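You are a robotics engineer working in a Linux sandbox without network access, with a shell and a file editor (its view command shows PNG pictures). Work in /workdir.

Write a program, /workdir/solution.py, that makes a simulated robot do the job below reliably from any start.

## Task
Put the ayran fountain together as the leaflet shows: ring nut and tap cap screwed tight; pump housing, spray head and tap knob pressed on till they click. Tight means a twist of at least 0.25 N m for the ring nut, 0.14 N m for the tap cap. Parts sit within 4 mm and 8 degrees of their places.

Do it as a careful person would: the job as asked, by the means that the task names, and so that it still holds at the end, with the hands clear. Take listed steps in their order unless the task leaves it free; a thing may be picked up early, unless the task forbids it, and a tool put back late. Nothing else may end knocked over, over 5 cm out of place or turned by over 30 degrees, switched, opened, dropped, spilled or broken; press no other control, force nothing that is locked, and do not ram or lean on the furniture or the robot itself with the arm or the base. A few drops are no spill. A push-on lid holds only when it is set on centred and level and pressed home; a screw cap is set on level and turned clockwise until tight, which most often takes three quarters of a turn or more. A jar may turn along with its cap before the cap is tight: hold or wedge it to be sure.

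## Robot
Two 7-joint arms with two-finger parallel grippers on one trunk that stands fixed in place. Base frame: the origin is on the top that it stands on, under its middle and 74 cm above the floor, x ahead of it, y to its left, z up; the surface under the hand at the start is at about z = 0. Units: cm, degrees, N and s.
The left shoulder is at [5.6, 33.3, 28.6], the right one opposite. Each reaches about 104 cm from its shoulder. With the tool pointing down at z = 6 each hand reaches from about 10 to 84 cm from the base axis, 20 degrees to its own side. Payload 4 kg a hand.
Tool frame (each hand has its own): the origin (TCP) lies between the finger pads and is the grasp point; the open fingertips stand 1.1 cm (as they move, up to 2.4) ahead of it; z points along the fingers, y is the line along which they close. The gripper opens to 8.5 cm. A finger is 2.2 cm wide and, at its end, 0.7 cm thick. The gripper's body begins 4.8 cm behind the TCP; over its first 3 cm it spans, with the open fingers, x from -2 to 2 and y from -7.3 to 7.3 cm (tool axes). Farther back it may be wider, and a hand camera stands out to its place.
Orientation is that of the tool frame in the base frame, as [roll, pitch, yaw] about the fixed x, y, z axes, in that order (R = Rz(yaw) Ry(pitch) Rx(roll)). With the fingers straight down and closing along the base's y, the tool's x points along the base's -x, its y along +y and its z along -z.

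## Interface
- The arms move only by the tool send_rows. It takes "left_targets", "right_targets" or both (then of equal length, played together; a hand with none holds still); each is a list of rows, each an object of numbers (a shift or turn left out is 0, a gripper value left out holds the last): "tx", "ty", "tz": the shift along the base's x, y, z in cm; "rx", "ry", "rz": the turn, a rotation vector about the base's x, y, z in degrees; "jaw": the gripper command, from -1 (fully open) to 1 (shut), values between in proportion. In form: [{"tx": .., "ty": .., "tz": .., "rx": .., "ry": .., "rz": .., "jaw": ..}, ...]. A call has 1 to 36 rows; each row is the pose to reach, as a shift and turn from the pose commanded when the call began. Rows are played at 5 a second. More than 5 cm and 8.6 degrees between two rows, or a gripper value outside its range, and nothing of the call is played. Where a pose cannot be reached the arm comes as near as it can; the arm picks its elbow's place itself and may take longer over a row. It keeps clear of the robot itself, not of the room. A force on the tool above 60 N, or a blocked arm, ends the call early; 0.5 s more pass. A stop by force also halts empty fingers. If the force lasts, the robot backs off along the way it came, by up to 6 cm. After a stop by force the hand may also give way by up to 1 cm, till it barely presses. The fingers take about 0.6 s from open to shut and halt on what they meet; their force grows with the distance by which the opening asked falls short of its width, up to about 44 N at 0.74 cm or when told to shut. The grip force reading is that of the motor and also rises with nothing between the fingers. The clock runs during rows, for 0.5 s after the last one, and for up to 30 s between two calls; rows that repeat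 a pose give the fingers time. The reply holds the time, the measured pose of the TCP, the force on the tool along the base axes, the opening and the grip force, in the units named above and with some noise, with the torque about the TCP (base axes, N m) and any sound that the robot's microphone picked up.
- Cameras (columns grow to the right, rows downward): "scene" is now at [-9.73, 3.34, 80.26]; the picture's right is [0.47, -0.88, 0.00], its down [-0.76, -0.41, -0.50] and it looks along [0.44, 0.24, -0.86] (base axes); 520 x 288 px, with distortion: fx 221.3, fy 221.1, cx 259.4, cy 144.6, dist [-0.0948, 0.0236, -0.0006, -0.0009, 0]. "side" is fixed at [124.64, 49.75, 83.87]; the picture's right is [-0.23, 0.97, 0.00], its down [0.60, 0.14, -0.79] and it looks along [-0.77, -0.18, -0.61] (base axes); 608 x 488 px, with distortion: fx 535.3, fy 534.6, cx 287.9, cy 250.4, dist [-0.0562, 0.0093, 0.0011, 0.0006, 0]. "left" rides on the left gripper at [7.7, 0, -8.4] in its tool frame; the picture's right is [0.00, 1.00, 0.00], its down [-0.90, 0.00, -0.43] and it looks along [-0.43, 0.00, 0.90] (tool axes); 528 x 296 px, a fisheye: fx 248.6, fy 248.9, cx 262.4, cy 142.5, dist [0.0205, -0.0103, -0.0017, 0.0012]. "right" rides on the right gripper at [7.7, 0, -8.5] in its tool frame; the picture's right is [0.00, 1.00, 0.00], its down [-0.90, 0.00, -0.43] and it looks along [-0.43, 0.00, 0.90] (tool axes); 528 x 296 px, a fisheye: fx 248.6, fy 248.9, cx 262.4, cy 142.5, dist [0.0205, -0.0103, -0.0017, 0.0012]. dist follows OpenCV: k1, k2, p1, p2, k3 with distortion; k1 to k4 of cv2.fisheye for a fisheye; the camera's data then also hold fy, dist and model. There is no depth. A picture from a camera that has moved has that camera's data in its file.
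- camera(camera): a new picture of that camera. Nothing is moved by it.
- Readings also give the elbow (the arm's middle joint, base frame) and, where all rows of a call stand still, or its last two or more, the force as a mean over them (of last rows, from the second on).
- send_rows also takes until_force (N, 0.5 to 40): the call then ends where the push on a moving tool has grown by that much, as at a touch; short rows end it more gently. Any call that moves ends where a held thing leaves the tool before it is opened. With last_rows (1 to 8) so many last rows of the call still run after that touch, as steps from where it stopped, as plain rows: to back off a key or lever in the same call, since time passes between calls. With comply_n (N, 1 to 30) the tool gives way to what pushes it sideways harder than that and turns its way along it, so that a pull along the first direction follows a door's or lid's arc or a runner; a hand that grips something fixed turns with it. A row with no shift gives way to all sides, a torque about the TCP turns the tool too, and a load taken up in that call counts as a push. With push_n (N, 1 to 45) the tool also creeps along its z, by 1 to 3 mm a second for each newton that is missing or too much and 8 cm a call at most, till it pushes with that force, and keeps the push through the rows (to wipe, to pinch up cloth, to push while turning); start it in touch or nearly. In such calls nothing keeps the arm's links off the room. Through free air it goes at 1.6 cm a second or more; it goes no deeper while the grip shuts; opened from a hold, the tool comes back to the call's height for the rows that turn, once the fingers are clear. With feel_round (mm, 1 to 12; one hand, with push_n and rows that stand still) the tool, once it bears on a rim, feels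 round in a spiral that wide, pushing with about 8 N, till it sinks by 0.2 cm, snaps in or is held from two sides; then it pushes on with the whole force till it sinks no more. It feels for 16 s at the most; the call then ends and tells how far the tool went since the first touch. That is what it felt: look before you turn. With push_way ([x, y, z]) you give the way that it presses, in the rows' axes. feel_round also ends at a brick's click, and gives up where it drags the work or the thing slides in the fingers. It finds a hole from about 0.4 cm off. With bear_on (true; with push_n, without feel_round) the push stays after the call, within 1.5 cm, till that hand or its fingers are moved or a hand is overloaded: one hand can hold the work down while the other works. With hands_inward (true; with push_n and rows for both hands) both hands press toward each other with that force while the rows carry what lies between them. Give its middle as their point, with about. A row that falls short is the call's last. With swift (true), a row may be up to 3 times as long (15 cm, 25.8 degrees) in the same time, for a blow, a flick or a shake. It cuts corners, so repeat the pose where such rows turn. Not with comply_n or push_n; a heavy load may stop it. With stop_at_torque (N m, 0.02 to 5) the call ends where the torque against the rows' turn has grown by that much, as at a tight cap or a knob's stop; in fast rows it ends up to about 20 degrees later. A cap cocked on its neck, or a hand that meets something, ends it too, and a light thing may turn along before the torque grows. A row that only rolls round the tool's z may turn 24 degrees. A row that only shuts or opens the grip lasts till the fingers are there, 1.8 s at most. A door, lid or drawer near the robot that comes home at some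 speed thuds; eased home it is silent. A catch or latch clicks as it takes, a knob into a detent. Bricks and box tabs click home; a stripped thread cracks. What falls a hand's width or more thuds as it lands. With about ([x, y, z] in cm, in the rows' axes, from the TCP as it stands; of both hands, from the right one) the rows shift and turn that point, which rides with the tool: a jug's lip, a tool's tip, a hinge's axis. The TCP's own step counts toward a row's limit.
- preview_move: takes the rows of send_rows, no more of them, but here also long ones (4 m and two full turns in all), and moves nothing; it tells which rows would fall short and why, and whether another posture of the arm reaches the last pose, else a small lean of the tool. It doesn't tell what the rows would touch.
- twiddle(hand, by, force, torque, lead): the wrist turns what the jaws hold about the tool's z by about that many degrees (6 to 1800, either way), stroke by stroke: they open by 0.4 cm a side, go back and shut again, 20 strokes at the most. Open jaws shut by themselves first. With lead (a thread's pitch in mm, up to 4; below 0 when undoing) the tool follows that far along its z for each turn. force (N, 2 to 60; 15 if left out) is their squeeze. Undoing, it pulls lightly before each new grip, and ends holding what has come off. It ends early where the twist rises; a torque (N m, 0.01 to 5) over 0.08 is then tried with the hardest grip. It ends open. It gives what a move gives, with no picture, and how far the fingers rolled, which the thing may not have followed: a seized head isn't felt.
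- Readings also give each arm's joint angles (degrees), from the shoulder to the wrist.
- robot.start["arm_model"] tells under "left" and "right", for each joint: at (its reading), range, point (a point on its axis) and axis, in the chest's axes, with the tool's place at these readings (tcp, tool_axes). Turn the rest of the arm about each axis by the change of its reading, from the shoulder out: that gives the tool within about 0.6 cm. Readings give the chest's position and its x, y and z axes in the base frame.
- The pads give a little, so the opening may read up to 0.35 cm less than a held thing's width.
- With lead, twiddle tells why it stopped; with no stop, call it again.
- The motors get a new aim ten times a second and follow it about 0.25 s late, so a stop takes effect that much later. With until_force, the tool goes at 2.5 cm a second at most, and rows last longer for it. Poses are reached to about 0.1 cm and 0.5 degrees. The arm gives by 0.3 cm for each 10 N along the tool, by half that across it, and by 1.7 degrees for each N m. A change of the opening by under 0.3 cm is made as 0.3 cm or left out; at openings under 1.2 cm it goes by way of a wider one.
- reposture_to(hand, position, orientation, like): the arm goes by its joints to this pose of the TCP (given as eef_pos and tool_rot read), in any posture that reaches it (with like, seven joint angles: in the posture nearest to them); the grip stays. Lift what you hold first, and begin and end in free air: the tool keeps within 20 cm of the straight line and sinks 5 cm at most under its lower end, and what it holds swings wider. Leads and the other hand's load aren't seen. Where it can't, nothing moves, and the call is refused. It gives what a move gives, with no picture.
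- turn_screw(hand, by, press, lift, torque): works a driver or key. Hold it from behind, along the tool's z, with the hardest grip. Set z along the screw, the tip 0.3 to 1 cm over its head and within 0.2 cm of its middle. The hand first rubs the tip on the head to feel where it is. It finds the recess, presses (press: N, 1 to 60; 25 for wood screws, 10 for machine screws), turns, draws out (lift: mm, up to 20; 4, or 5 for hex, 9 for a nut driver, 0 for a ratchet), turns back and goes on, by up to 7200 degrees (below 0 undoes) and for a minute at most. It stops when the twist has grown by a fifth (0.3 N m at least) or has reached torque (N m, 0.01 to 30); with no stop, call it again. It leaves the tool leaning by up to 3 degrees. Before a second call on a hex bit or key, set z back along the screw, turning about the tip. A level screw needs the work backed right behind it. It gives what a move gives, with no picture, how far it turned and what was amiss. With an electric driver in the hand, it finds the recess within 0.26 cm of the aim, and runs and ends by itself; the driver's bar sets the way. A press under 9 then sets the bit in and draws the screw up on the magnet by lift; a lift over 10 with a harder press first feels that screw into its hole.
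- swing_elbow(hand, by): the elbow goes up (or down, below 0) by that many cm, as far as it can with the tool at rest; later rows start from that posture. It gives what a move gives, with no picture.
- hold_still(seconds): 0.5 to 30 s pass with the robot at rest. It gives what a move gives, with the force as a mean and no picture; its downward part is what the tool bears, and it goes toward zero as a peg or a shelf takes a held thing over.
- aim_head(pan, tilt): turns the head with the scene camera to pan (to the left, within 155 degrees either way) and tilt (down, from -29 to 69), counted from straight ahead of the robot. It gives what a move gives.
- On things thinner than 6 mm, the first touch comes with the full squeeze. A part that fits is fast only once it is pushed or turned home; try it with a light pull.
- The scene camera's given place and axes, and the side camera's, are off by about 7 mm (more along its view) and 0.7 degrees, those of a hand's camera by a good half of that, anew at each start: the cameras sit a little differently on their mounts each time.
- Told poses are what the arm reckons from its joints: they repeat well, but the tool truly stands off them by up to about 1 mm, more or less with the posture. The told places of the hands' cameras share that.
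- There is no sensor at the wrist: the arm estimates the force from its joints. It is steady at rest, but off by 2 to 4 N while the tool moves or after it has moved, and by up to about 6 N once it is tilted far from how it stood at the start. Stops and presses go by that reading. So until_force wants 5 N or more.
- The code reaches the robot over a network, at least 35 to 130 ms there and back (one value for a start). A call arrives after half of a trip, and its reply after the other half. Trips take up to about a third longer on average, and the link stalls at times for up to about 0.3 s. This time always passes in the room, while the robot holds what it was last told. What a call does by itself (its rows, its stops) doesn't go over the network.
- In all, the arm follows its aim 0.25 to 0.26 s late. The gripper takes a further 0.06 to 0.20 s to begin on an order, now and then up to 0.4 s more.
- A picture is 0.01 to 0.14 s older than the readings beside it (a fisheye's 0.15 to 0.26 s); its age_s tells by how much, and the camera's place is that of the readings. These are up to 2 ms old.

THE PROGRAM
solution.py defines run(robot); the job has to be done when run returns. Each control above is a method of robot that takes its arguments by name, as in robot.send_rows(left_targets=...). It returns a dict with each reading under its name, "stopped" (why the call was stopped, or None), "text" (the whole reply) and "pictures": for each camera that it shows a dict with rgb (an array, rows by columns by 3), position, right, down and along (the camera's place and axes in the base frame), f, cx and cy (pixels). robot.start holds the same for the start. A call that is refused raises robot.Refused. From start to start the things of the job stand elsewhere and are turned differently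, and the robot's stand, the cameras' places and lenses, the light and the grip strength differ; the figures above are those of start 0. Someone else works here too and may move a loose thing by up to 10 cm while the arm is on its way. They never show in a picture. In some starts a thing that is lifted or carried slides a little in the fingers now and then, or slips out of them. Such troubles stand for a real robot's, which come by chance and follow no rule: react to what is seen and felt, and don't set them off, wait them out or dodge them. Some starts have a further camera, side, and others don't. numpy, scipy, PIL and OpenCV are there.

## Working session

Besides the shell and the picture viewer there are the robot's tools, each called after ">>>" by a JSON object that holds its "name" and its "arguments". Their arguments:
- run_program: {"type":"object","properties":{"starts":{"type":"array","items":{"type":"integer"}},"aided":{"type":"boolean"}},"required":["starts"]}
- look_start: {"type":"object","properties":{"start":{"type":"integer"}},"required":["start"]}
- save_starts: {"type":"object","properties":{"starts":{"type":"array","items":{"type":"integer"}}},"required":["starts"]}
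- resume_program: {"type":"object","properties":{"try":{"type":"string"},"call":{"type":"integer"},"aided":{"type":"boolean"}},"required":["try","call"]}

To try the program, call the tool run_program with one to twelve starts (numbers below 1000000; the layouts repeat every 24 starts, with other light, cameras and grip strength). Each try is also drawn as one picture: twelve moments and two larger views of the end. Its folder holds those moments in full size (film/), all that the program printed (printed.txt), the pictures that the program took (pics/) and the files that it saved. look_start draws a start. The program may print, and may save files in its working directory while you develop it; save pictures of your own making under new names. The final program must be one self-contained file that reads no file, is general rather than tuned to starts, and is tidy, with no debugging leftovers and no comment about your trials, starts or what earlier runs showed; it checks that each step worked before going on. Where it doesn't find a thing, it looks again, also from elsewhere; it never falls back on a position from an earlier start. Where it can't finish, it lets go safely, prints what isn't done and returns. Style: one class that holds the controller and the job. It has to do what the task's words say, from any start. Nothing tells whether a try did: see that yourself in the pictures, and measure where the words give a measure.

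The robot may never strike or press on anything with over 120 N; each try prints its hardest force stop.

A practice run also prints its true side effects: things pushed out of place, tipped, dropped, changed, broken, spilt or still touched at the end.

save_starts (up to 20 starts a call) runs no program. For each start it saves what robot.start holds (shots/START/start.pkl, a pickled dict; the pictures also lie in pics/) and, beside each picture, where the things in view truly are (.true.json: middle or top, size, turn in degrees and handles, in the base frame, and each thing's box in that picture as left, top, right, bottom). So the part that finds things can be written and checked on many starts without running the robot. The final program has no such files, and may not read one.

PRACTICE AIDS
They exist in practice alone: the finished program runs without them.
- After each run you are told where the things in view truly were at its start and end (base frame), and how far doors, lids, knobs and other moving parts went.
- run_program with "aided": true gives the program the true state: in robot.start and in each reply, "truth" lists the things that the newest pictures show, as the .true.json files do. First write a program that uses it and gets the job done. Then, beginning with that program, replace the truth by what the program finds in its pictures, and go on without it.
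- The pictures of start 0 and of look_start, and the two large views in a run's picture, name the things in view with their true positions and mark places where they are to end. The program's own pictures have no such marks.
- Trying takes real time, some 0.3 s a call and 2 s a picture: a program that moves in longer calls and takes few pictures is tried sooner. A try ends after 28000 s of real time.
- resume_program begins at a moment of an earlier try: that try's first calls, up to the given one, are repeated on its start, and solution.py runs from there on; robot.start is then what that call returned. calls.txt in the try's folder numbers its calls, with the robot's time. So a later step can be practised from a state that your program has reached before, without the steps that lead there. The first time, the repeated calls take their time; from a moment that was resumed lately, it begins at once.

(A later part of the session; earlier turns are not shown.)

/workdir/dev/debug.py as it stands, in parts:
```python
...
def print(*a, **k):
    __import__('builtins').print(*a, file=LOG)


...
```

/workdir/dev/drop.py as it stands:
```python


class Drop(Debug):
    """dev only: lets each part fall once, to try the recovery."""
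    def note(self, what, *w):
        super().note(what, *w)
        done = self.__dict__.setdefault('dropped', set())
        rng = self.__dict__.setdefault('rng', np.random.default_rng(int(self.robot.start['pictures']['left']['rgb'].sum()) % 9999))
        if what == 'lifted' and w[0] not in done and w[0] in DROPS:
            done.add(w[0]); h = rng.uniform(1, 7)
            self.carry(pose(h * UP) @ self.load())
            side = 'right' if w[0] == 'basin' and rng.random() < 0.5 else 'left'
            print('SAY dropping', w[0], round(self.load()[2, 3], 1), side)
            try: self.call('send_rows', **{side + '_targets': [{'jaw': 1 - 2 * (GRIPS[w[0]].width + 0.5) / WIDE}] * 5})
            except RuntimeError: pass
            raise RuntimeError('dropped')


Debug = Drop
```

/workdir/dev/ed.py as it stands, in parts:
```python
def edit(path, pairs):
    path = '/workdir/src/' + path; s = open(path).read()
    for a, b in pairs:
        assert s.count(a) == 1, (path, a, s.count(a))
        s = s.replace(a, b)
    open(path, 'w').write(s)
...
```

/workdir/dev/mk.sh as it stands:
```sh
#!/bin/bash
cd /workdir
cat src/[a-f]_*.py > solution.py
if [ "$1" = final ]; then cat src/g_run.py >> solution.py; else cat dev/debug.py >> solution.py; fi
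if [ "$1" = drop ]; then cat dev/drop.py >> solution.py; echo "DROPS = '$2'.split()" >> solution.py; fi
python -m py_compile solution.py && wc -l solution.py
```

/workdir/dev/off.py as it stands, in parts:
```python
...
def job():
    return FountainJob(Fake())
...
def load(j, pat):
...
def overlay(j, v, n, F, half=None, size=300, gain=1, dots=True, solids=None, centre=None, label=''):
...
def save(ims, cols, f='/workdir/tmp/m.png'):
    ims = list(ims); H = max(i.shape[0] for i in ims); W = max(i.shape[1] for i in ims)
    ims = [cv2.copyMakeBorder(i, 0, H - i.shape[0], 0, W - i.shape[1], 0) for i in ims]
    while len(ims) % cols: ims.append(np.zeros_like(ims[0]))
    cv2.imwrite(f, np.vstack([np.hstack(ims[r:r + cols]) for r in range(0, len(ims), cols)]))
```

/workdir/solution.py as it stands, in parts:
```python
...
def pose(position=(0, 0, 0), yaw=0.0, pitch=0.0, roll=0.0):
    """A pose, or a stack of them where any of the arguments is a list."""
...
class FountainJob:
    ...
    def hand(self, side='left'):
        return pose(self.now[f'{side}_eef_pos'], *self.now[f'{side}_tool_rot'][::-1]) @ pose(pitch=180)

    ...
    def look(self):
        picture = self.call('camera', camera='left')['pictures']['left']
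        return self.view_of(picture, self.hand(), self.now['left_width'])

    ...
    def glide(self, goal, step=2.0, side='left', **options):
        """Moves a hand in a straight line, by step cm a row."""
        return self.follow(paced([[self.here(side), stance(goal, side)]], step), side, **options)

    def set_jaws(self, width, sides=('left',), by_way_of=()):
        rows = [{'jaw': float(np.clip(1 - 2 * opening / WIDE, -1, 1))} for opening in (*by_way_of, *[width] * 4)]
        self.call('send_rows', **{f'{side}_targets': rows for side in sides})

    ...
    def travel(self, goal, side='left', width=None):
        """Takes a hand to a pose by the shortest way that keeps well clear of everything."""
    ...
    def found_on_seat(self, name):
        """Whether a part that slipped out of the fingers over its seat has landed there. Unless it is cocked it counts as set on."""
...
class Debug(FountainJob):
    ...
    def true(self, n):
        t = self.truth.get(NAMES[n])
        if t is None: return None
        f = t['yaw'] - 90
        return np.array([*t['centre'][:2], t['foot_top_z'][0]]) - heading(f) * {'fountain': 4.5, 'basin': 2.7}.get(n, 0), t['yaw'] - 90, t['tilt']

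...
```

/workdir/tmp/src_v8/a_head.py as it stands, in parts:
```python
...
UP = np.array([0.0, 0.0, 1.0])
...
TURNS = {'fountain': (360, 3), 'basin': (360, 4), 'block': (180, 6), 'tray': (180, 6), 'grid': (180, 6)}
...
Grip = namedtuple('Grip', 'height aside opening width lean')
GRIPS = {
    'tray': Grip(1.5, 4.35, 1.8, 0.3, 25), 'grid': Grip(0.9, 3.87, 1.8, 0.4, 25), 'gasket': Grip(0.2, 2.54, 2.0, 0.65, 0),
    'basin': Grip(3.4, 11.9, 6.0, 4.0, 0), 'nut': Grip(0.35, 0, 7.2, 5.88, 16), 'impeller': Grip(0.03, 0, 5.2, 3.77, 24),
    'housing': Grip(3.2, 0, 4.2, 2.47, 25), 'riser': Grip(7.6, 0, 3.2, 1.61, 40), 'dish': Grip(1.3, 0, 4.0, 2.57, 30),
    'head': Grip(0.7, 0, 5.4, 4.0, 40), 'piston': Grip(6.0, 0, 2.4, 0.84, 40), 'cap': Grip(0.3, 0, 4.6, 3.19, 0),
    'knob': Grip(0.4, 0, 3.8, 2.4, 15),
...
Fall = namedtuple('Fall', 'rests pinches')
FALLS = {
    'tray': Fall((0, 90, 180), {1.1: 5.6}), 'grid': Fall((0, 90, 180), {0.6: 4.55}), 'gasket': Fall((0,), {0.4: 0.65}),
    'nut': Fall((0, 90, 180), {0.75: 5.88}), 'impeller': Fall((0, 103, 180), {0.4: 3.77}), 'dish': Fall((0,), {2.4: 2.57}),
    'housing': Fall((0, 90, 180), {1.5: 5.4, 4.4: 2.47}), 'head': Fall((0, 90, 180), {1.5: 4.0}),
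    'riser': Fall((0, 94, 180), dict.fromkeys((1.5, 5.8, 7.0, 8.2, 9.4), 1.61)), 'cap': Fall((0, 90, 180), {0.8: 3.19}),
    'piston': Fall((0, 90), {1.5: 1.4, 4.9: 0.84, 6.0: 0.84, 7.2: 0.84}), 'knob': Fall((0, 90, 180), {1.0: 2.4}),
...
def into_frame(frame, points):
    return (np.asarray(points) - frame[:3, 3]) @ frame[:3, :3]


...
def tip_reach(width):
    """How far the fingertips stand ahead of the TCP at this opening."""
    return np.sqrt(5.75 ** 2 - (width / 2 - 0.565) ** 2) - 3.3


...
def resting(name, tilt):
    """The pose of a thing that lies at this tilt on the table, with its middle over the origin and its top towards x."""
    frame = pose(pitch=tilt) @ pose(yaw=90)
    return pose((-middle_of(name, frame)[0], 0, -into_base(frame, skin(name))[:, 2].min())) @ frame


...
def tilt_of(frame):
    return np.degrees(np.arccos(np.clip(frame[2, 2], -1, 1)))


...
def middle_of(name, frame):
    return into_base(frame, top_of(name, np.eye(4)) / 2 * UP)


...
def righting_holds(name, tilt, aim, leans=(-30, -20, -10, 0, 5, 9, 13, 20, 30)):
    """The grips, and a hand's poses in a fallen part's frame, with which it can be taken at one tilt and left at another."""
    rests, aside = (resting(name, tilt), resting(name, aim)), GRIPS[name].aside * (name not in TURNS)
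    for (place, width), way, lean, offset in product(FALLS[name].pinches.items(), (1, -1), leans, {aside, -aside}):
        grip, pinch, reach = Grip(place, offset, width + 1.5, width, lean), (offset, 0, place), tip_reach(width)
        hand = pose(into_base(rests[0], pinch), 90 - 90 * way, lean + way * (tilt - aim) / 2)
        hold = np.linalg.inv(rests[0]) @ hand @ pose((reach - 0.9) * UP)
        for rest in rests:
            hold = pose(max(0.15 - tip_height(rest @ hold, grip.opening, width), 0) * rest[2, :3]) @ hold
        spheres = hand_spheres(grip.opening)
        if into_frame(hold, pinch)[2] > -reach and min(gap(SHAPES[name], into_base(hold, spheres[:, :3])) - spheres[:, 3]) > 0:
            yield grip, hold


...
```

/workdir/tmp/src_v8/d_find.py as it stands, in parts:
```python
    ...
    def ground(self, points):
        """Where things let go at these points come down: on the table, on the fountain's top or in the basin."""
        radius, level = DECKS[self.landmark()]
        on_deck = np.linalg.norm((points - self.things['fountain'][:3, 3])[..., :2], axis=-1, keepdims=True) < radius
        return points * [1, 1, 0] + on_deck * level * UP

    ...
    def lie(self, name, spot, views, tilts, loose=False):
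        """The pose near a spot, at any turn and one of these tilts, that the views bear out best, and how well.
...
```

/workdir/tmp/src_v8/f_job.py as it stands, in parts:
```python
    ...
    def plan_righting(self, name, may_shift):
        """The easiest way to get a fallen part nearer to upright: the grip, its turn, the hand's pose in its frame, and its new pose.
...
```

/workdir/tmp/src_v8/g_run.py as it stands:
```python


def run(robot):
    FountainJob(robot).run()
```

```bash
cd /workdir && cat dev/xs.sh; cat dev/xd.py; cat dev/debug.py; cat dev/ed.py; cat dev/off.py | head -60; ls runs | tail -30
```

```text
for d in /workdir/runs/$1*; do echo "#### ${d##*_}"; grep -E 'DROP|RECOVERED|FAILED|SAY|righting|nudge|inspected|on seat|stopped:|Error| feel ' $d/log.txt | grep -v 'None | heard' | sed 's/array//; s/  */ /g; s/\[ /[/g; s/\. / /g; s/inspected/insp/; s/support /s/' | cut -c1-150 | python -c "
import sys,re
seen={}
for l in sys.stdin:
    k=re.sub(r'[-\d.]+',lambda m: '' if '.' in m.group(0) else m.group(0),re.sub(r'^\[\d+\]|p\d+','',l))[:60]
    seen[k]=seen.get(k,0)+1
    if seen[k]<=${2:-1} or 'DROP' in l or 'RECOV' in l: print(l,end='')
"; done


def run(robot):
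    try: go(robot)
    except Exception: print(traceback.format_exc())


def go(robot):
    """the real job, with drops over the fountain: 'b' on the way in, 's' over the seat"""
    j = Debug(robot); rng = np.random.default_rng(int(robot.start['pictures']['left']['rgb'].sum()) % 9999)
    j.persist(j.survey)
    j.say = lambda w: print(f'[{j.calls}] SAY', w)
    put = j.put
    def dropping(n, turn):
        j.look(); print('RECOVERED', n, j.true(n))
        if not DROPS.get(n): return put(n, turn)
        how, DROPS[n] = DROPS[n][0], DROPS[n][1:]
        seat, o = j.seat(n) @ turn, j.held.origin
        if how == 's': goal = pose(rng.normal(0, 0.05, 3)) @ seat @ pose((STEPS[n].entry + rng.uniform(0.3, 2.5)) * UP)
        elif how == 'c': goal = pose(0.45 * heading(rng.uniform(0, 360))) @ seat @ pose((STEPS[n].entry + 1.0) * UP)
        else:
            f = j.things['fountain'][:3, 3]; d = heading(rng.uniform(30, 100)) * rng.uniform(4, 7)
            goal = pose(f + d + (STEPS[n].entry + 4.5) * UP, angles(seat)[0])
        j.hover(goal)
        try: j.set_jaws(GRIPS[n].width + 0.6)
        except RuntimeError: pass
        j.call('hold_still', seconds=1.0); j.look()
        t = j.true(n); F = j.true('fountain')
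        print('DROP', n, how, t, 'rel', into_frame(pose(F[0], F[1]), t[0]).round(1))
        raise RuntimeError('dropped')
    j.put = dropping
    global ATTEMPTS
    for n in STEPS:
        j.stage = n; ATTEMPTS = 3 + len(DROPS.get(n, ''))
        if not j.persist(j.fit_part, n):
            print('FAILED fit', n, j.true(n)); j.persist(j.free_hands)
            if n in ('gasket', 'basin', 'housing', 'riser', 'piston'): break
        if not any(DROPS.values()): break
    print('END', j.now['clock'], j.calls)


import pickle, time, traceback
np.set_printoptions(suppress=True, linewidth=200)
NAMES = {'fountain': 'ayran fountain', 'tray': 'drip tray', 'grid': 'drip grid', 'gasket': 'basin gasket', 'basin': 'copper basin', 'impeller': 'impeller', 'riser': 'riser tube', 'dish': 'froth dish', 'piston': 'tap piston', 'nut': 'ring nut', 'housing': 'pump housing', 'head': 'spray head', 'cap': 'tap cap', 'knob': 'tap knob', 'block': 'drying block'}


LOG = open('log.txt', 'w', buffering=1)


def print(*a, **k):
    __import__('builtins').print(*a, file=LOG)


class Debug(FountainJob):
    def __init__(self, robot):
        super().__init__(robot)
        self.truth, self.count, self.calls, self.stage, self.inhand = {}, 0, 0, 'survey', None
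        self.learn(robot.start)

    def learn(self, r):
        t = r.get('truth')
        for x in (t['things'] if isinstance(t, dict) else t or []):
            old = self.truth.get(x['name'])
            short = [k for k, v in NAMES.items() if v == x['name']]
            if old and short and np.linalg.norm(np.subtract(old['centre'], x['centre'])) > 0.4 and short[0] != self.stage:
                print(f'[{self.calls}] MOVED', x['name'], old['centre'], x['centre'], x['tilt'])
            self.truth[x['name']] = x

    def true(self, n):
        t = self.truth.get(NAMES[n])
        if t is None: return None
        f = t['yaw'] - 90
        return np.array([*t['centre'][:2], t['foot_top_z'][0]]) - heading(f) * {'fountain': 4.5, 'basin': 2.7}.get(n, 0), t['yaw'] - 90, t['tilt']

    def err(self, n, F):
        t = self.true(n)
        if t is None: return ''
        if tilt_of(F) > 10: return f"lying {tilt_of(F):.0f}/{t[2]} off {(middle_of(n, F) - t[0])[:2].round(2)}"
        return f"err {(F[:3, 3] - t[0]).round(2)}" + (f" yaw {(angles(F)[0] - t[1] + 90) % 180 - 90:.1f}" if n in TURNS else '') + (f' tilt {t[2]}' if t[2] else '')

    def call(self, control, **a):
        self.calls += 1
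        r = getattr(self.robot, control)(**a)
        self.learn(r)
        if (r['stopped'] and 'as much as was asked' not in r['stopped']) or r.get('heard'):
            print(f'[{self.calls}] {control} stopped:', r['stopped'], '| heard', r.get('heard'))
        for l in r['text'].split('\n'):
            if 'reach' in l or 'short' in l: print(f'[{self.calls}]   >', l)
        robot, self.robot = self.robot, SimpleNamespace(**{control: lambda **k: r})
        try: return super().call(control, **a)
        finally: self.robot = robot

    def view_of(self, picture, hand, width):
        self.count += 1
        p = dict(picture); p.update(tcp=self.now['left_eef_pos'], rpy=self.now['left_tool_rot'], width=width, q=self.now['left_joint angles'],
                                    truth=dict(self.truth), mount=self.mount, things=dict(self.things), held=self.held and (self.held.name, self.held.grasp, self.held.origin), placed=list(self.placed), table=self.table, homes=self.homes)
        pickle.dump(p, open(f'p{self.count:03d}_{self.stage}.pkl', 'wb'))
        v = super().view_of(picture, hand, width); v.number = self.count
        return v

    def fit_part(self, name):
        if name in getattr(self, 'skip', ()): return
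        self.stage = name
        print(f'[{self.calls}] ==== {name} t={self.now["clock"]}')
        return super().fit_part(name)

    def say(self, words):
        self.look()
        print(f'[{self.calls}] SAY', words, '| widths', self.now['left_width'], self.now['right_width'], 'hand', self.here().round(1), 'true', self.true(self.stage) if self.stage in NAMES else '')

    def find(self, names, views):
        r = super().find(names, views)
        for n in names:
            print(f'[{self.calls}] found', n, *((self.things[n][:2, 3].round(1), self.err(n, self.things[n])) if n in self.things else ('NOT',)))
        return r

    def note(self, what, *w):
        head = f'[{self.calls}] {what}'
        if what == 'calibrated': print(head, round(w[0], 2), self.err('fountain', self.things['fountain']), self.mount[:3, 3].round(2), angles(self.mount).round(2))
        elif what == 'sighted': print(head, w[0], f'p{self.count} sup {w[2]:.2f} shift', w[3], self.err(w[0], w[1]))
        elif what in ('gripped', 'lifted', 'hover'):
            t = self.true(w[0])
            self.look(); t = self.true(w[0])
            belief = self.held.grasp[:3, 3].round(2) if self.held else ''
            print(head, w[0], f'p{self.count} w {self.now["left_width"]} stance', self.here().round(1), 'belief', belief, *(('true', into_frame(self.hand(), t[0]).round(2), 'tilt', t[2]) if t else ()),
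                  *(('to seat', (t[0] - w[1][:3, 3]).round(2), 'to axis', (t[0] - self.true('fountain')[0])[:2].round(2)) if t and what == 'hover' else ()), 'F', self.now['left_contact_force'])
        elif what == 'inspected':
            t = self.truth.get(NAMES[w[0]]); print(head, w[0], f'p{self.count} support {w[2]:.2f} tilt {tilt_of(w[1]):.0f} at', (w[1][:3, 3] if tilt_of(w[1]) < 1 else middle_of(w[0], w[1]) * [1, 1, 0]).round(2), *(('true', t['centre'], t['tilt']) if t else ()))
        elif what == 'set': print(head, w[0], round(w[1], 2), 'true', self.true(w[0]))
        else: print(head, *w)


def run(robot):
    job = Debug(robot)
    if 'STATE' in globals():
        d = pickle.loads(STATE); job.things, job.mount, job.table, job.placed = d['things'], d['mount'], d['table'], d['placed']
        job.hindmost = min(f[0, 3] for f in job.things.values()); job.survey = lambda: None; job.homes = d['homes']
        if d['held']: job.held = SimpleNamespace(name=d['held'][0], grip=GRIPS[d['held'][0]], grasp=d['held'][1], origin=d['held'][2], goals={'left': d['held'][2] @ np.linalg.inv(d['held'][1])})
        for n in list(STEPS):
            if n not in DO: job.skip = getattr(job, 'skip', ()) + (n,)
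    try: job.run()
    except Exception:
        print(traceback.format_exc()[-700:]); job.look()
    print('END', job.now['clock'], job.calls, job.placed)
    f = job.true('fountain')
    if f:
        for n in STEPS:
            t = job.true(n)
            if t: print('  final', n, into_frame(pose(f[0], f[1]), t[0]).round(2), 'tilt', t[2], *((round(t[1] - f[1], 1),) if n in TURNS else ()))
def edit(path, pairs):
    path = '/workdir/src/' + path; s = open(path).read()
    for a, b in pairs:
        assert s.count(a) == 1, (path, a, s.count(a))
        s = s.replace(a, b)
    open(path, 'w').write(s)
def between(path, a, b, new):
    path = '/workdir/src/' + path; s = open(path).read(); i = s.index(a); k = s.index(b, i) if b else len(s)
    open(path, 'w').write(s[:i] + new + s[k:])
import sys, glob, pickle, time, importlib
import numpy as np, cv2
np.set_printoptions(suppress=True, linewidth=160)
import os
def build(extra=()):
    parts = ['a_head', 'b_class', 'c_vision', 'd_find', 'e_motion', 'f_job']
    src = ''
    for p in parts:
        f = f'/workdir/src/{p}.py'
        if os.path.exists(f): src += open(f).read()
    return src
exec(compile(build(), 'built', 'exec'))
NAMES = {'fountain': 'ayran fountain', 'tray': 'drip tray', 'grid': 'drip grid', 'gasket': 'basin gasket', 'basin': 'copper basin', 'impeller': 'impeller', 'riser': 'riser tube', 'dish': 'froth dish', 'piston': 'tap piston', 'nut': 'ring nut', 'housing': 'pump housing', 'head': 'spray head', 'cap': 'tap cap', 'knob': 'tap knob', 'block': 'drying block'}
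def true_pose(T, n):
    t = T.get(NAMES[n])
    if t is None: return None
    f = t['yaw'] - 90 if n != 'block' else t['yaw'] - 90
    c = np.array([*t['centre'][:2], t['foot_top_z'][0]]) - heading(f) * {'fountain': 4.5, 'basin': 2.7}.get(n, 0)
    return pose(c, f)
class Fake:
    start = {}
    class Refused(Exception): pass
def job():
    return FountainJob(Fake())
def mount_of(x):
    m = np.eye(4); m[:3, :3] = Rotation.from_rotvec(x[3:6], degrees=True).as_matrix(); m[:3, 3] = x[:3]; return m
def load(j, pat):
    o = []
    for f in sorted(glob.glob(f'/workdir/runs/{pat}*.pkl')):
        p = pickle.load(open(f, 'rb'))
        if 'tcp' not in p: continue
        H = pose(p['tcp'], *p['rpy'][::-1]) @ pose(pitch=180)
        if 'mount' in p: j.mount = p['mount']
        v = j.view_of(p, H, p['width']); v.d = p; v.rgb = p['rgb']; v.name = f.split('/')[-1][:-4]; v.run = f.split('/')[-2]; o.append(v)
    return o
def overlay(j, v, n, F, half=None, size=300, gain=1, dots=True, solids=None, centre=None, label=''):
    pts, px, nr = j.edges_in(v, n, F, solids)
    allp = j.project(v, into_base(F, outline(solids or SHAPES[n], into_frame(F, j.eye(v)), 0.3)[:, :3]))
    u = (allp.min(0) + allp.max(0)) / 2 if centre is None else j.project(v, into_base(F, centre))
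    half = half or (allp.max(0) - allp.min(0)).max() / 2 + 8
    sc = size / 2 / half; x0, y0 = u - half
    im = cv2.warpAffine(v.rgb[..., ::-1].copy(), np.array([[sc, 0, -x0 * sc], [0, sc, -y0 * sc]]), (size, size), flags=cv2.INTER_CUBIC)
    if gain != 1: im = (255 * (im / 255.) ** (1 / gain)).astype(np.uint8)
    if dots:
        for q in (px - [x0, y0]) * sc: cv2.circle(im, (int(round(q[0] * 4)), int(round(q[1] * 4))), 4, (0, 255, 0), -1, cv2.LINE_AA, 2)
    cv2.putText(im, label or v.name[1:].replace('_left', ''), (3, 11), 0, 0.38, (0, 255, 255), 1)
    return im
def save(ims, cols, f='/workdir/tmp/m.png'):
    ims = list(ims); H = max(i.shape[0] for i in ims); W = max(i.shape[1] for i in ims)
    ims = [cv2.copyMakeBorder(i, 0, H - i.shape[0], 0, W - i.shape[1], 0) for i in ims]
    while len(ims) % cols: ims.append(np.zeros_like(ims[0]))
    cv2.imwrite(f, np.vstack([np.hstack(ims[r:r + cols]) for r in range(0, len(ims), cols)]))
037_start285
037_start286
037_start287
037_start288
038_start289
038_start290
038_start291
038_start292
039_start293
039_start294
039_start295
039_start296
040_start300
040_start301
040_start302
040_start303
040_start304
040_start305
040_start306
040_start307
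040_start308
040_start309
040_start310
040_start311
041_start312
041_start313
042_start314
042_start315
043_start316
043_start317
```

```bash
cd /workdir && for r in runs/043_*; do echo $r; grep -n -E "on seat|righting|inspected|SAY|nudge|DROP|truth" $r/log.txt | cut -c1-220 | head -50; done
```

```text
runs/043_start316
107:DROP gasket c (array([33.3, 25.4, 14.9]), -36.0, 18) rel [ 0.1  0.2 14.9]
108:[112] SAY gasket: dropped
115:[125] on seat gasket [ 0.13  0.12 -0.77] 17 0.92
116:[125] righting gasket 17 cost 50 least 0 None
117:[125] nudge gasket 81.4 [ 29.2  23.3  16.  298.9   2.1 -11.8  79.1]
118:[125] SAY gasket: there is no room for the fingers where it lies
125:[136] on seat gasket [ 0.12  0.1  -0.76] 18 0.93
126:[136] righting gasket 18 cost 50 least 0 None
127:[136] nudge gasket 78.9 [ 33.9  21.1  16.3 291.4  -0.6 -16.8  48.5]
137:[155] inspected gasket p55 support 0.86 tilt 22 at [33.29 25.45  0.  ] true [33.3, 25.5, 16.3] 22
138:[155] righting gasket 22 cost 50 least 0 None
139:[155] nudge gasket 72.3 [35.9 22.6 16.2 27.6  6.4 33.2 79.3]
149:[176] inspected gasket p61 support 0.88 tilt 24 at [33.23 25.44  0.  ] true [33.2, 25.5, 16.2] 25
150:[176] righting gasket 24 cost 50 least 0 None
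151:[176] nudge gasket 67.6 [  31.1   22.3   17.2 -173.4   -5.2  -27.6   97.1]
161:[196] inspected gasket p67 support 0.84 tilt 26 at [33.25 25.42  0.  ] true [33.2, 25.5, 16.1] 27
162:[196] righting gasket 26 cost 50 least 0 None
163:[196] nudge gasket 68.3 [  36.2   22.7   16.6 -190.4   -3.5  -19.7   90. ]
173:[213] inspected gasket p73 support 0.91 tilt 27 at [33.24 25.43  0.  ] true [33.2, 25.5, 16.1] 27
174:[213] righting gasket 27 cost 50 least 0 None
175:[213] nudge gasket 71.6 [ 35.3  22.2  17.  404.  -18.3  19.4  84.8]
185:[233] inspected gasket p79 support 0.88 tilt 27 at [33.26 25.41  0.  ] true [33.2, 25.5, 16.1] 27
186:[233] righting gasket 27 cost 50 least 0 None
187:[233] nudge gasket 73.4 [ 35.4  22.3  16.8 212.3  12.3 -23.8  75.7]
197:[251] inspected gasket p85 support 0.85 tilt 26 at [33.24 25.4   0.  ] true [33.2, 25.5, 16.1] 27
198:[251] SAY gasket: it would not stay upright
205:[260] on seat gasket [ 0.05  0.29 -0.83] 12 0.68
206:[260] righting gasket 12 cost 50 least 0 None
207:[260] nudge gasket 113.0 [28.7 25.2 15.3 80.9  3.  -1.7 49.5]
208:[260] SAY gasket: there is no room for the fingers where it lies
215:[271] on seat gasket [ 0.04  0.22 -0.85] 17 0.64
216:[271] righting gasket 17 cost 50 least 0 None
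217:[271] nudge gasket 96.8 [  29.6   22.6   16.5 -138.   -19.     5.    78.5]
218:[271] SAY gasket: there is no room for the fingers where it lies
runs/043_start317
111:[103] SAY gasket: it slipped out of the fingers
118:[116] on seat gasket [-0.05 -0.52 -1.6 ] 18 0.51
127:[130] inspected gasket p48 support 0.79 tilt 50 at [24.99 24.71  0.  ] true [25.0, 24.7, 16.0] 50
128:[130] righting gasket 50 cost 50 least 0 None
129:[130] nudge gasket 60.6 [  29.1   25.4   15.4 -100.5   -9.7  -11.4  236.5]
139:[154] inspected gasket p54 support 0.81 tilt 50 at [24.11 25.29  0.  ] true [24.1, 25.3, 15.9] 50
140:[154] righting gasket 50 cost 50 least 0 None
141:[154] nudge gasket 70.8 [  26.2   21.8   14.8 -159.5  -13.7  -17.1  174.8]
151:[171] inspected gasket p60 support 0.73 tilt 32 at [24.65 26.02  0.  ] true [24.7, 26.1, 16.1] 33
152:[171] righting gasket 32 cost 50 least 0 None
153:[171] nudge gasket 50.2 [  27.5   25.2   17.8 -179.2  -50.4    7.   139.4]
163:[196] inspected gasket p66 support 0.76 tilt 33 at [24.65 26.01  0.  ] true [24.6, 26.1, 16.1] 33
164:[196] righting gasket 33 cost 50 least 0 None
165:[196] nudge gasket 58.3 [  29.    25.2   17.  -190.2    4.3   12.2  136.3]
175:[216] inspected gasket p72 support 0.63 tilt 24 at [24.71 25.94  0.  ] true [24.5, 26.1, 16.1] 36
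176:[216] righting gasket 24 cost 50 least 0 None
177:[216] nudge gasket 95.8 [ 28.4  27.3  15.6 615.2  -1.3 -26.3 144.2]
178:[216] SAY gasket: there is no room for the fingers where it lies
185:[228] on seat gasket [-0.36 -0.03 -1.83] 7 0.55
194:[243] inspected gasket p83 support 0.74 tilt 36 at [24.54 26.    0.  ] true [24.5, 26.1, 16.1] 36
195:[243] righting gasket 36 cost 50 least 0 None
196:[243] nudge gasket 44.8 [ 28.8  26.1  17.2 199.6   1.3  -5.1 148.8]
206:[269] inspected gasket p89 support 0.69 tilt 39 at [24.63 25.96  0.  ] true [24.5, 26.1, 16.1] 35
207:[269] righting gasket 39 cost 50 least 0 None
208:[269] nudge gasket 60.0 [ 26.9  22.5  17.3  43.9   4.8  -8.1 150.8]
218:[295] inspected gasket p95 support 0.68 tilt 39 at [24.63 25.98  0.  ] true [24.5, 26.1, 16.1] 36
219:[295] righting gasket 39 cost 50 least 0 None
220:[295] nudge gasket 57.7 [ 28.4  23.9  17.5 507.1   3.4 -37.7 168.9]
230:[321] inspected gasket p101 support 0.76 tilt 38 at [24.55 26.08  0.  ] true [24.5, 26.1, 16.1] 38
231:[321] righting gasket 38 cost 50 least 0 None
232:[321] nudge gasket 42.9 [ 28.3  25.8  17.1  34.4  16.4  10.6 138.5]
242:[345] inspected gasket p107 support 0.71 tilt 38 at [24.51 26.07  0.  ] true [24.5, 26.1, 16.1] 38
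243:[345] righting gasket 38 cost 50 least 0 None
244:[345] nudge gasket 47.5 [  28.7   25.7   17.4 -648.1   -6.4   -2.7  145.8]
254:[363] inspected gasket p113 support 0.66 tilt 41 at [24.68 26.    0.  ] true [24.6, 26.1, 16.1] 36
255:[363] righting gasket 41 cost 50 least 0 None
256:[363] nudge gasket 57.2 [  26.8   22.6   17.4 -297.1   19.6    4.4  163.6]
266:[391] inspected gasket p119 support 0.80 tilt 39 at [24.51 26.14  0.  ] true [24.5, 26.2, 16.1] 39
267:[391] SAY gasket: it would not stay upright
274:[406] on seat gasket [-0.13 -0.2  -1.22] 17 0.51
283:[421] inspected gasket p130 support 0.72 tilt 39 at [24.51 26.11  0.  ] true [24.5, 26.2, 16.1] 39
284:[421] righting gasket 39 cost 50 least 0 None
285:[421] nudge gasket 45.4 [ 26.   22.6  17.4  82.   -8.7  26.2 151.2]
295:[440] inspected gasket p136 support 0.73 tilt 39 at [24.51 26.1   0.  ] true [24.5, 26.2, 16.1] 39
296:[440] righting gasket 39 cost 50 least 0 None
297:[440] nudge gasket 47.5 [  28.6   27.6   16.1 -247.   -21.     2.3  148.3]
307:[464] inspected gasket p142 support 0.74 tilt 40 at [24.49 26.14  0.  ] true [24.5, 26.2, 16.1] 40
308:[464] righting gasket 40 cost 50 least 0 None
309:[464] nudge gasket 49.3 [  28.8   26.6   17.1 -704.    -3.8   14.7  149.1]
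319:[488] inspected gasket p148 support 0.76 tilt 50 at [24.2  26.34  0.  ] true [24.2, 26.4, 15.9] 50
```

```bash
cd /workdir/dev && cat > gk.py <<'E'
from off import *
j = job()
ims = []
cases = []
for run, ps in (('043_start316', (49, 55, 67)), ('043_start317', (48, 54, 66, 113))):
    for p in ps:
        vs = [v for k in (p - 2, p - 1, p) for v in load(j, f'{run}/p{k:03d}_')]
        d = vs[-1].d; j.things = dict(d['things']); j.placed = d['placed']; j.homes = d['homes']; j.table = d['table']; j.hindmost = j.homes[:, 0].min()
        t = d['truth']['basin gasket']
        spot = j.ground(np.array([*t['centre'][:2], 0]))
        F, s = j.lie('gasket', spot, vs, {0, 20, 40, 60}, True)
        print(run, p, round(tilt_of(F)), t['tilt'], middle_of('gasket', F).round(2), t['centre'], s, (middle_of('gasket', F) - j.things['fountain'][:3, 3]).round(2))
        j.things['gasket'] = F
        cases.append((dict(j.things), j.placed, j.homes))
        ims += [overlay(j, v, 'gasket', F, size=200, dots=False) for v in vs]
pickle.dump(cases, open('/workdir/tmp/gk.pkl', 'wb'))
save(ims, 6)
E
python gk.py
```

```text
043_start316 49 18 18 [33.36 25.28 16.25] [33.3, 25.4, 16.2] 0.929425852122864 [ 0.19  0.19 16.25]
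043_start316 55 22 22 [33.29 25.45 16.31] [33.3, 25.5, 16.3] 0.8620902015644214 [ 0.12  0.37 16.31]
043_start316 67 26 27 [33.25 25.42 16.13] [33.2, 25.5, 16.1] 0.8360240543651868 [ 0.07  0.33 16.13]
043_start317 48 50 50 [24.99 24.71 16.08] [25.0, 24.7, 16.0] 0.7858607377292961 [-0.01 -1.03 16.08]
043_start317 54 50 50 [24.11 25.29 16.  ] [24.1, 25.3, 15.9] 0.8145155418110598 [-0.89 -0.45 16.  ]
043_start317 66 23 33 [24.77 25.93 15.7 ] [24.6, 26.1, 16.1] 0.6739184028953731 [-0.24  0.19 15.7 ]
043_start317 113 36 36 [24.55 26.05 16.07] [24.6, 26.1, 16.1] 0.7074732799010299 [-0.45  0.31 16.07]
```

View /workdir/tmp/m.png

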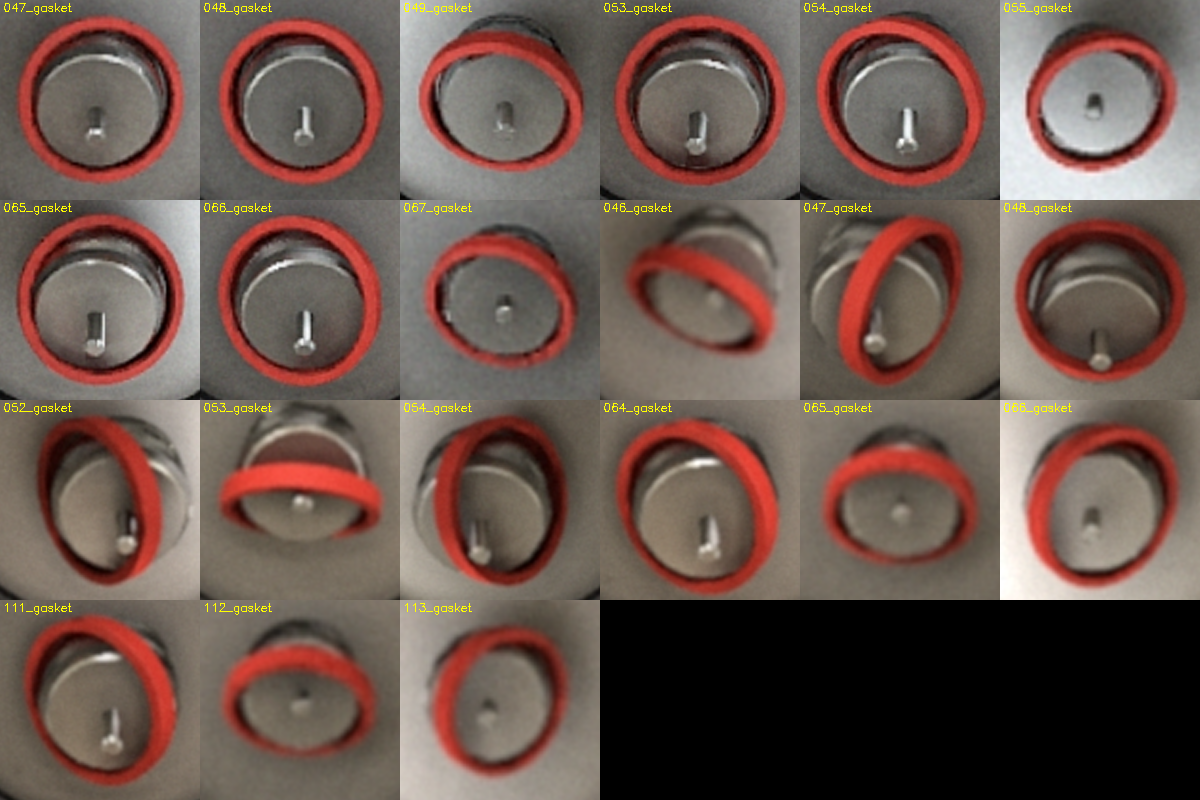

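```bash
cd /workdir && cat dev/state.py; cat dev/xd.sh; sed -n 120,130p runs/043_start316/calls.txt | cut -c1-150; sed -n 126,134p runs/043_start317/calls.txt | cut -c1-150; ls runs/043_start316 | head -20
```

```text
# state.py RUN/pNNN "parts to do": appends a saved state to the debug build, for resume_program
import sys, glob, pickle
d=pickle.load(open(glob.glob(f'/workdir/runs/{sys.argv[1]}*.pkl')[0],'rb'))
open('/workdir/solution.py','a').write(f"\nSTATE = {pickle.dumps({k:d[k] for k in ('things','mount','table','placed','held','homes')})!r}\nDO = {sys.argv[2].split()!r}\n")
cd /workdir; dev/mk.sh; cat dev/xd.py >> solution.py; echo "DROPS = dict($1)" >> solution.py
120 187.4 s send_rows
121 187.5 s camera
122 191.0 s send_rows
123 191.0 s camera
124 194.5 s send_rows
125 194.5 s camera
126 204.2 s send_rows
127 206.8 s send_rows
128 210.2 s send_rows
129 210.2 s camera
130 210.5 s camera
126 213.8 s camera
127 218.2 s send_rows
128 218.3 s camera
129 221.8 s send_rows
130 221.9 s camera
131 240.4 s send_rows
132 243.6 s send_rows
133 246.8 s send_rows
134 250.0 s send_rows
calls.txt
film
film.png
log.txt
p001_survey.pkl
p002_survey.pkl
p003_survey.pkl
p004_survey.pkl
p005_survey.pkl
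p006_survey.pkl
p007_survey.pkl
p008_survey.pkl
p009_survey.pkl
p010_survey.pkl
p011_survey.pkl
p012_survey.pkl
p013_survey.pkl
p014_survey.pkl
p015_tray.pkl
p016_tray.pkl
```

```bash
cd /workdir/dev && python - <<'E'
from ed import *
edit('a_head.py', [("'gasket': Fall((0,), {0.4: 0.65})", "'gasket': Fall((0,), {0.4: 5.76})"),
("""    rests, aside = (resting(name, tilt), resting(name, aim)), GRIPS[name].aside * (name not in TURNS)
    for (place, width), way, lean, offset in product(FALLS[name].pinches.items(), (1, -1), leans, {aside, -aside}):
        grip, pinch, reach = Grip(place, offset, width + 1.5, width, lean), (offset, 0, place), tip_reach(width)
""", """    rests = resting(name, tilt), resting(name, aim)
    for (place, width), way, lean in product(FALLS[name].pinches.items(), (1, -1), leans):
        grip, pinch, reach = Grip(place, 0, width + 1.5, width, lean), place * UP, tip_reach(width)
""")])
E
cat > gk2.py <<'E'
from off import *
for things, placed, homes in pickle.load(open('/workdir/tmp/gk.pkl', 'rb')):
    j = job(); j.things, j.placed, j.homes = things, placed, homes; j.hindmost = homes[:, 0].min()
    j.note = lambda *w: print(*w)
    t = time.time(); p = j.plan_righting('gasket', True); print(time.time() - t)
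    if p: print(into_frame(things['gasket'] @ p[1] @ p[2], middle_of('gasket', things['gasket'])).round(2), tip_reach(5.76))
E
python gk2.py
```

```text
righting gasket 18 cost 2.6 least 2.4 (0, 0.4, 5, array([1.6]), array([  33.,   26.,   18., -209.,   13.,   18.]), array([  38.,   47.,    2., -240.,   14.,    0.]))
0.9098167419433594
[ 0.22 -0.   -1.95] 1.9633900672475342
righting gasket 22 cost 2.0 least 2.0 (0, 0.4, 5, array([1.5]), array([  34.,   26.,   18., -199.,   -6.,   22.]), array([  38.,   47.,    2., -150.,   -6.,    0.]))
0.8774082660675049
[-0.08 -0.   -1.84] 1.9633900672475342
righting gasket 26 cost 2.4 least 2.4 (0, 0.4, 5, array([1.9]), array([  33.,   26.,   18., -160.,  -20.,   24.]), array([  38.,   47.,    2., -150.,   -8.,    0.]))
0.850013256072998
[-0.11 -0.   -1.87] 1.9633900672475342
righting gasket 50 cost 1.9 least 1.9 (0, 0.4, 9, array([1.1]), array([  25.,   23.,   17., -273.,  -66.,   -0.]), array([  40.,   41.,    2., -150.,  -16.,    0.]))
0.7243349552154541
[-0.26 -0.   -1.97] 1.9633900672475342
righting gasket 50 cost 3.9 least 2.8 (0, 0.4, 13, array([1.4]), array([  23.,   24.,   18., -358.,   -8.,   23.]), array([  51.,   42.,    2., -270.,   38.,    0.]))
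0.5919547080993652
[ 0.72 -0.   -1.98] 1.9633900672475342
righting gasket 23 cost 5.1 least 5.1 (0, 0.4, -30, array([2.6]), array([  25.,   27.,   18., -170.,  -27.,   23.]), array([  41.,   42.,    2., -150.,  -41.,    0.]))
0.5474200248718262
[-0.78  0.   -1.95] 1.9633900672475342
righting gasket 36 cost 3.3 least 3.3 (0, 0.4, -20, array([1.3]), array([  24.,   27.,   18., -183.,  -10.,   25.]), array([  41.,   42.,    2., -150.,  -38.,    0.]))
0.45825958251953125
[-0.72 -0.   -1.98] 1.9633900672475342
```

```bash
cd /workdir && dev/mk.sh && cat >> solution.py <<'E'


def run(robot):
    j = Debug(robot); j.stage = 'gasket'
    d = pickle.loads(STATE); j.things, j.mount, j.table, j.placed, j.homes = d['things'], d['mount'], d['table'], d['placed'], d['homes']
    j.hindmost = j.homes[:, 0].min()
    try:
        j.found_on_seat('gasket')
        grip, turn, hold, place = j.plan_righting('gasket', True)
        goal = j.things['gasket'] @ turn @ hold
        j.travel(goal @ pose(6 * UP), width=grip.opening)
        print(j.glide(goal, 0.5, touch=8)); j.glide(goal); j.look()
        for w in (6.0, 5.6, 5.2, 4.8, 4.0, 0):
            j.set_jaws(w); j.look(); print(w, j.count, j.now['left_width'], j.now['left_grip_force'], j.true('gasket'))
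        j.glide(pose(3 * UP) @ j.hand(), 1.0); j.look(); print(j.count, j.now['left_width'], j.now['left_grip_force'], j.true('gasket'))
    except Exception: print(traceback.format_exc())
E
python dev/state.py 043_start316/p049 gasket
```

```text
1544 solution.py
```

>>> {"name": "resume_program", "arguments": {"try": "043_start316", "call": 125, "aided": true}}

```text
start 316: the program ran to its end; ended at 229 s after 25 calls; force stops 0; side effects: none; picture: runs/044_start316/film.png
truly, at the start (base frame, cm): ayran fountain middle [37.7, 25.5, 9.4], turned 94.0 degrees; drip tray middle [48.2, 43.5, 1.1], turned 105.0 degrees; drip grid middle [49.9, 58.0, 1.0], turned 108.0 degrees; basin gasket middle [38.0, 46.7, 0.4], turned 110.0 degrees; copper basin middle [34.0, -5.5, 3.0], turned 64.0 degrees; impeller middle [39.1, 65.1, 0.9], turned 70.0 degrees; riser tube middle [25.0, 41.8, 5.8], turned 78.0 degrees; froth dish middle [28.3, 61.5, 1.7], turned 107.0 degrees; tap piston middle [26.2, 47.2, 4.6], turned 78.0 degrees; ring nut middle [39.7, 55.4, 0.8], turned 89.0 degrees; pump housing middle [40.5, 73.3, 2.6], turned 87.0 degrees; spray head middle [27.6, 76.2, 1.4], turned 77.0 degrees; tap cap middle [46.9, 68.0, 0.8], turned 78.0 degrees; tap knob middle [33.9, 81.2, 1.2], turned 120.0 degrees; leaflet middle [3.2, 63.2, 13.3], turned 81.0 degrees
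truly, at the end (base frame, cm): ayran fountain middle [37.7, 25.5, 9.4], turned 94.0 degrees; drip tray middle [47.9, 26.3, 2.3], turned 94.0 degrees; drip grid middle [47.9, 26.2, 3.6], turned 94.0 degrees; basin gasket middle [33.2, 25.2, 16.6], turned 54.0 degrees; copper basin middle [34.0, -5.5, 3.0], turned 64.0 degrees; impeller middle [39.1, 65.1, 0.9], turned 70.0 degrees; riser tube middle [25.0, 41.8, 5.8], turned 78.0 degrees; froth dish middle [28.3, 61.5, 1.7], turned 107.0 degrees; tap piston middle [26.2, 47.2, 4.6], turned 78.0 degrees; ring nut middle [39.7, 55.4, 0.8], turned 89.0 degrees; pump housing middle [40.5, 73.3, 2.6], turned 87.0 degrees; spray head middle [27.6, 76.2, 1.4], turned 77.0 degrees; tap cap middle [46.9, 68.0, 0.8], turned 78.0 degrees; tap knob middle [33.9, 81.2, 1.2], turned 120.0 degrees; drying block middle [25.6, 44.5, 1.4], turned 78.0 degrees
```

```bash
cd /workdir && cat runs/044_start316/log.txt | cut -c1-220; cd dev; python - <<'E'
from off import *
j = job(); vs = load(j, '044_start316/p0')
save([v.rgb[60:, 130:400, ::-1] for v in vs[4:]], 4)
E
```

```text
[1] travel left [ 33.2  25.1  25.4 -90.    0.    0. ] cost 23 gap 7.0
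[4] travel left [  33.2   25.1   25.4 -180.     0.     0. ] cost 12 gap 6.9
[6] travel left [  33.2   25.1   25.4 -270.     0.     0. ] cost 12 gap 7.0
[8] on seat gasket [ 0.13  0.12 -0.79] 18 0.95
[8] righting gasket 18 cost 2.7 least 2.5 (0, 0.4, 5, array([1.7]), array([  33.,   26.,   18., -209.,   13.,   18.]), array([  38.,   47.,    2., -240.,   14.,    0.]))
[8] travel left [  33.2   28.2   23.6 -209.    13.3   18. ] cost 11 gap 5.5
False
6.0 6 6.04 0.1 (array([33.3, 25.4, 14.9]), -36.0, 18)
5.6 7 5.81 6.0 (array([33.3, 25.3, 14.9]), -36.0, 18)
5.2 8 5.81 27.2 (array([33.3, 25.3, 14.9]), -36.0, 18)
4.8 9 5.81 49.9 (array([33.3, 25.3, 14.9]), -36.0, 18)
4.0 10 5.81 49.4 (array([33.3, 25.3, 14.9]), -36.0, 18)
0 11 5.81 49.4 (array([33.3, 25.3, 14.9]), -36.0, 18)
[25] send_rows stopped: stopped in row 6 (left hand): the held thing left the tool; the commanded pose is now the measured one | heard None
Traceback (most recent call last):
  File "solution.py", line 1559, in run
    j.glide(pose(3 * UP) @ j.hand(), 1.0); j.look(); print(j.count, j.now['left_width'], j.now['left_grip_force'], j.true('gasket'))
    ~~~~~~~^^^^^^^^^^^^^^^^^^^^^^^^^^^^^^
  File "solution.py", line 810, in glide
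    return self.follow(paced([[self.here(side), stance(goal, side)]], step), side, **options)
           ~~~~~~~~~~~^^^^^^^^^^^^^^^^^^^^^^^^^^^^^^^^^^^^^^^^^^^^^^^^^^^^^^^^^^^^^^^^^^^^^^^
  File "solution.py", line 801, in follow
    stopped = self.call('send_rows', **{f'{side}_targets': self.rows(self.hand(side), piece, width)}, **options)['stopped']
              ~~~~~~~~~^^^^^^^^^^^^^^^^^^^^^^^^^^^^^^^^^^^^^^^^^^^^^^^^^^^^^^^^^^^^^^^^^^^^^^^^^^^^^^^^^^^^^^^^^
  File "solution.py", line 1485, in call
    try: return super().call(control, **a)
                ~~~~~~~~~~~~^^^^^^^^^^^^^^
  File "solution.py", line 776, in call
    raise RuntimeError('it slipped out of the fingers')
RuntimeError: it slipped out of the fingers
```

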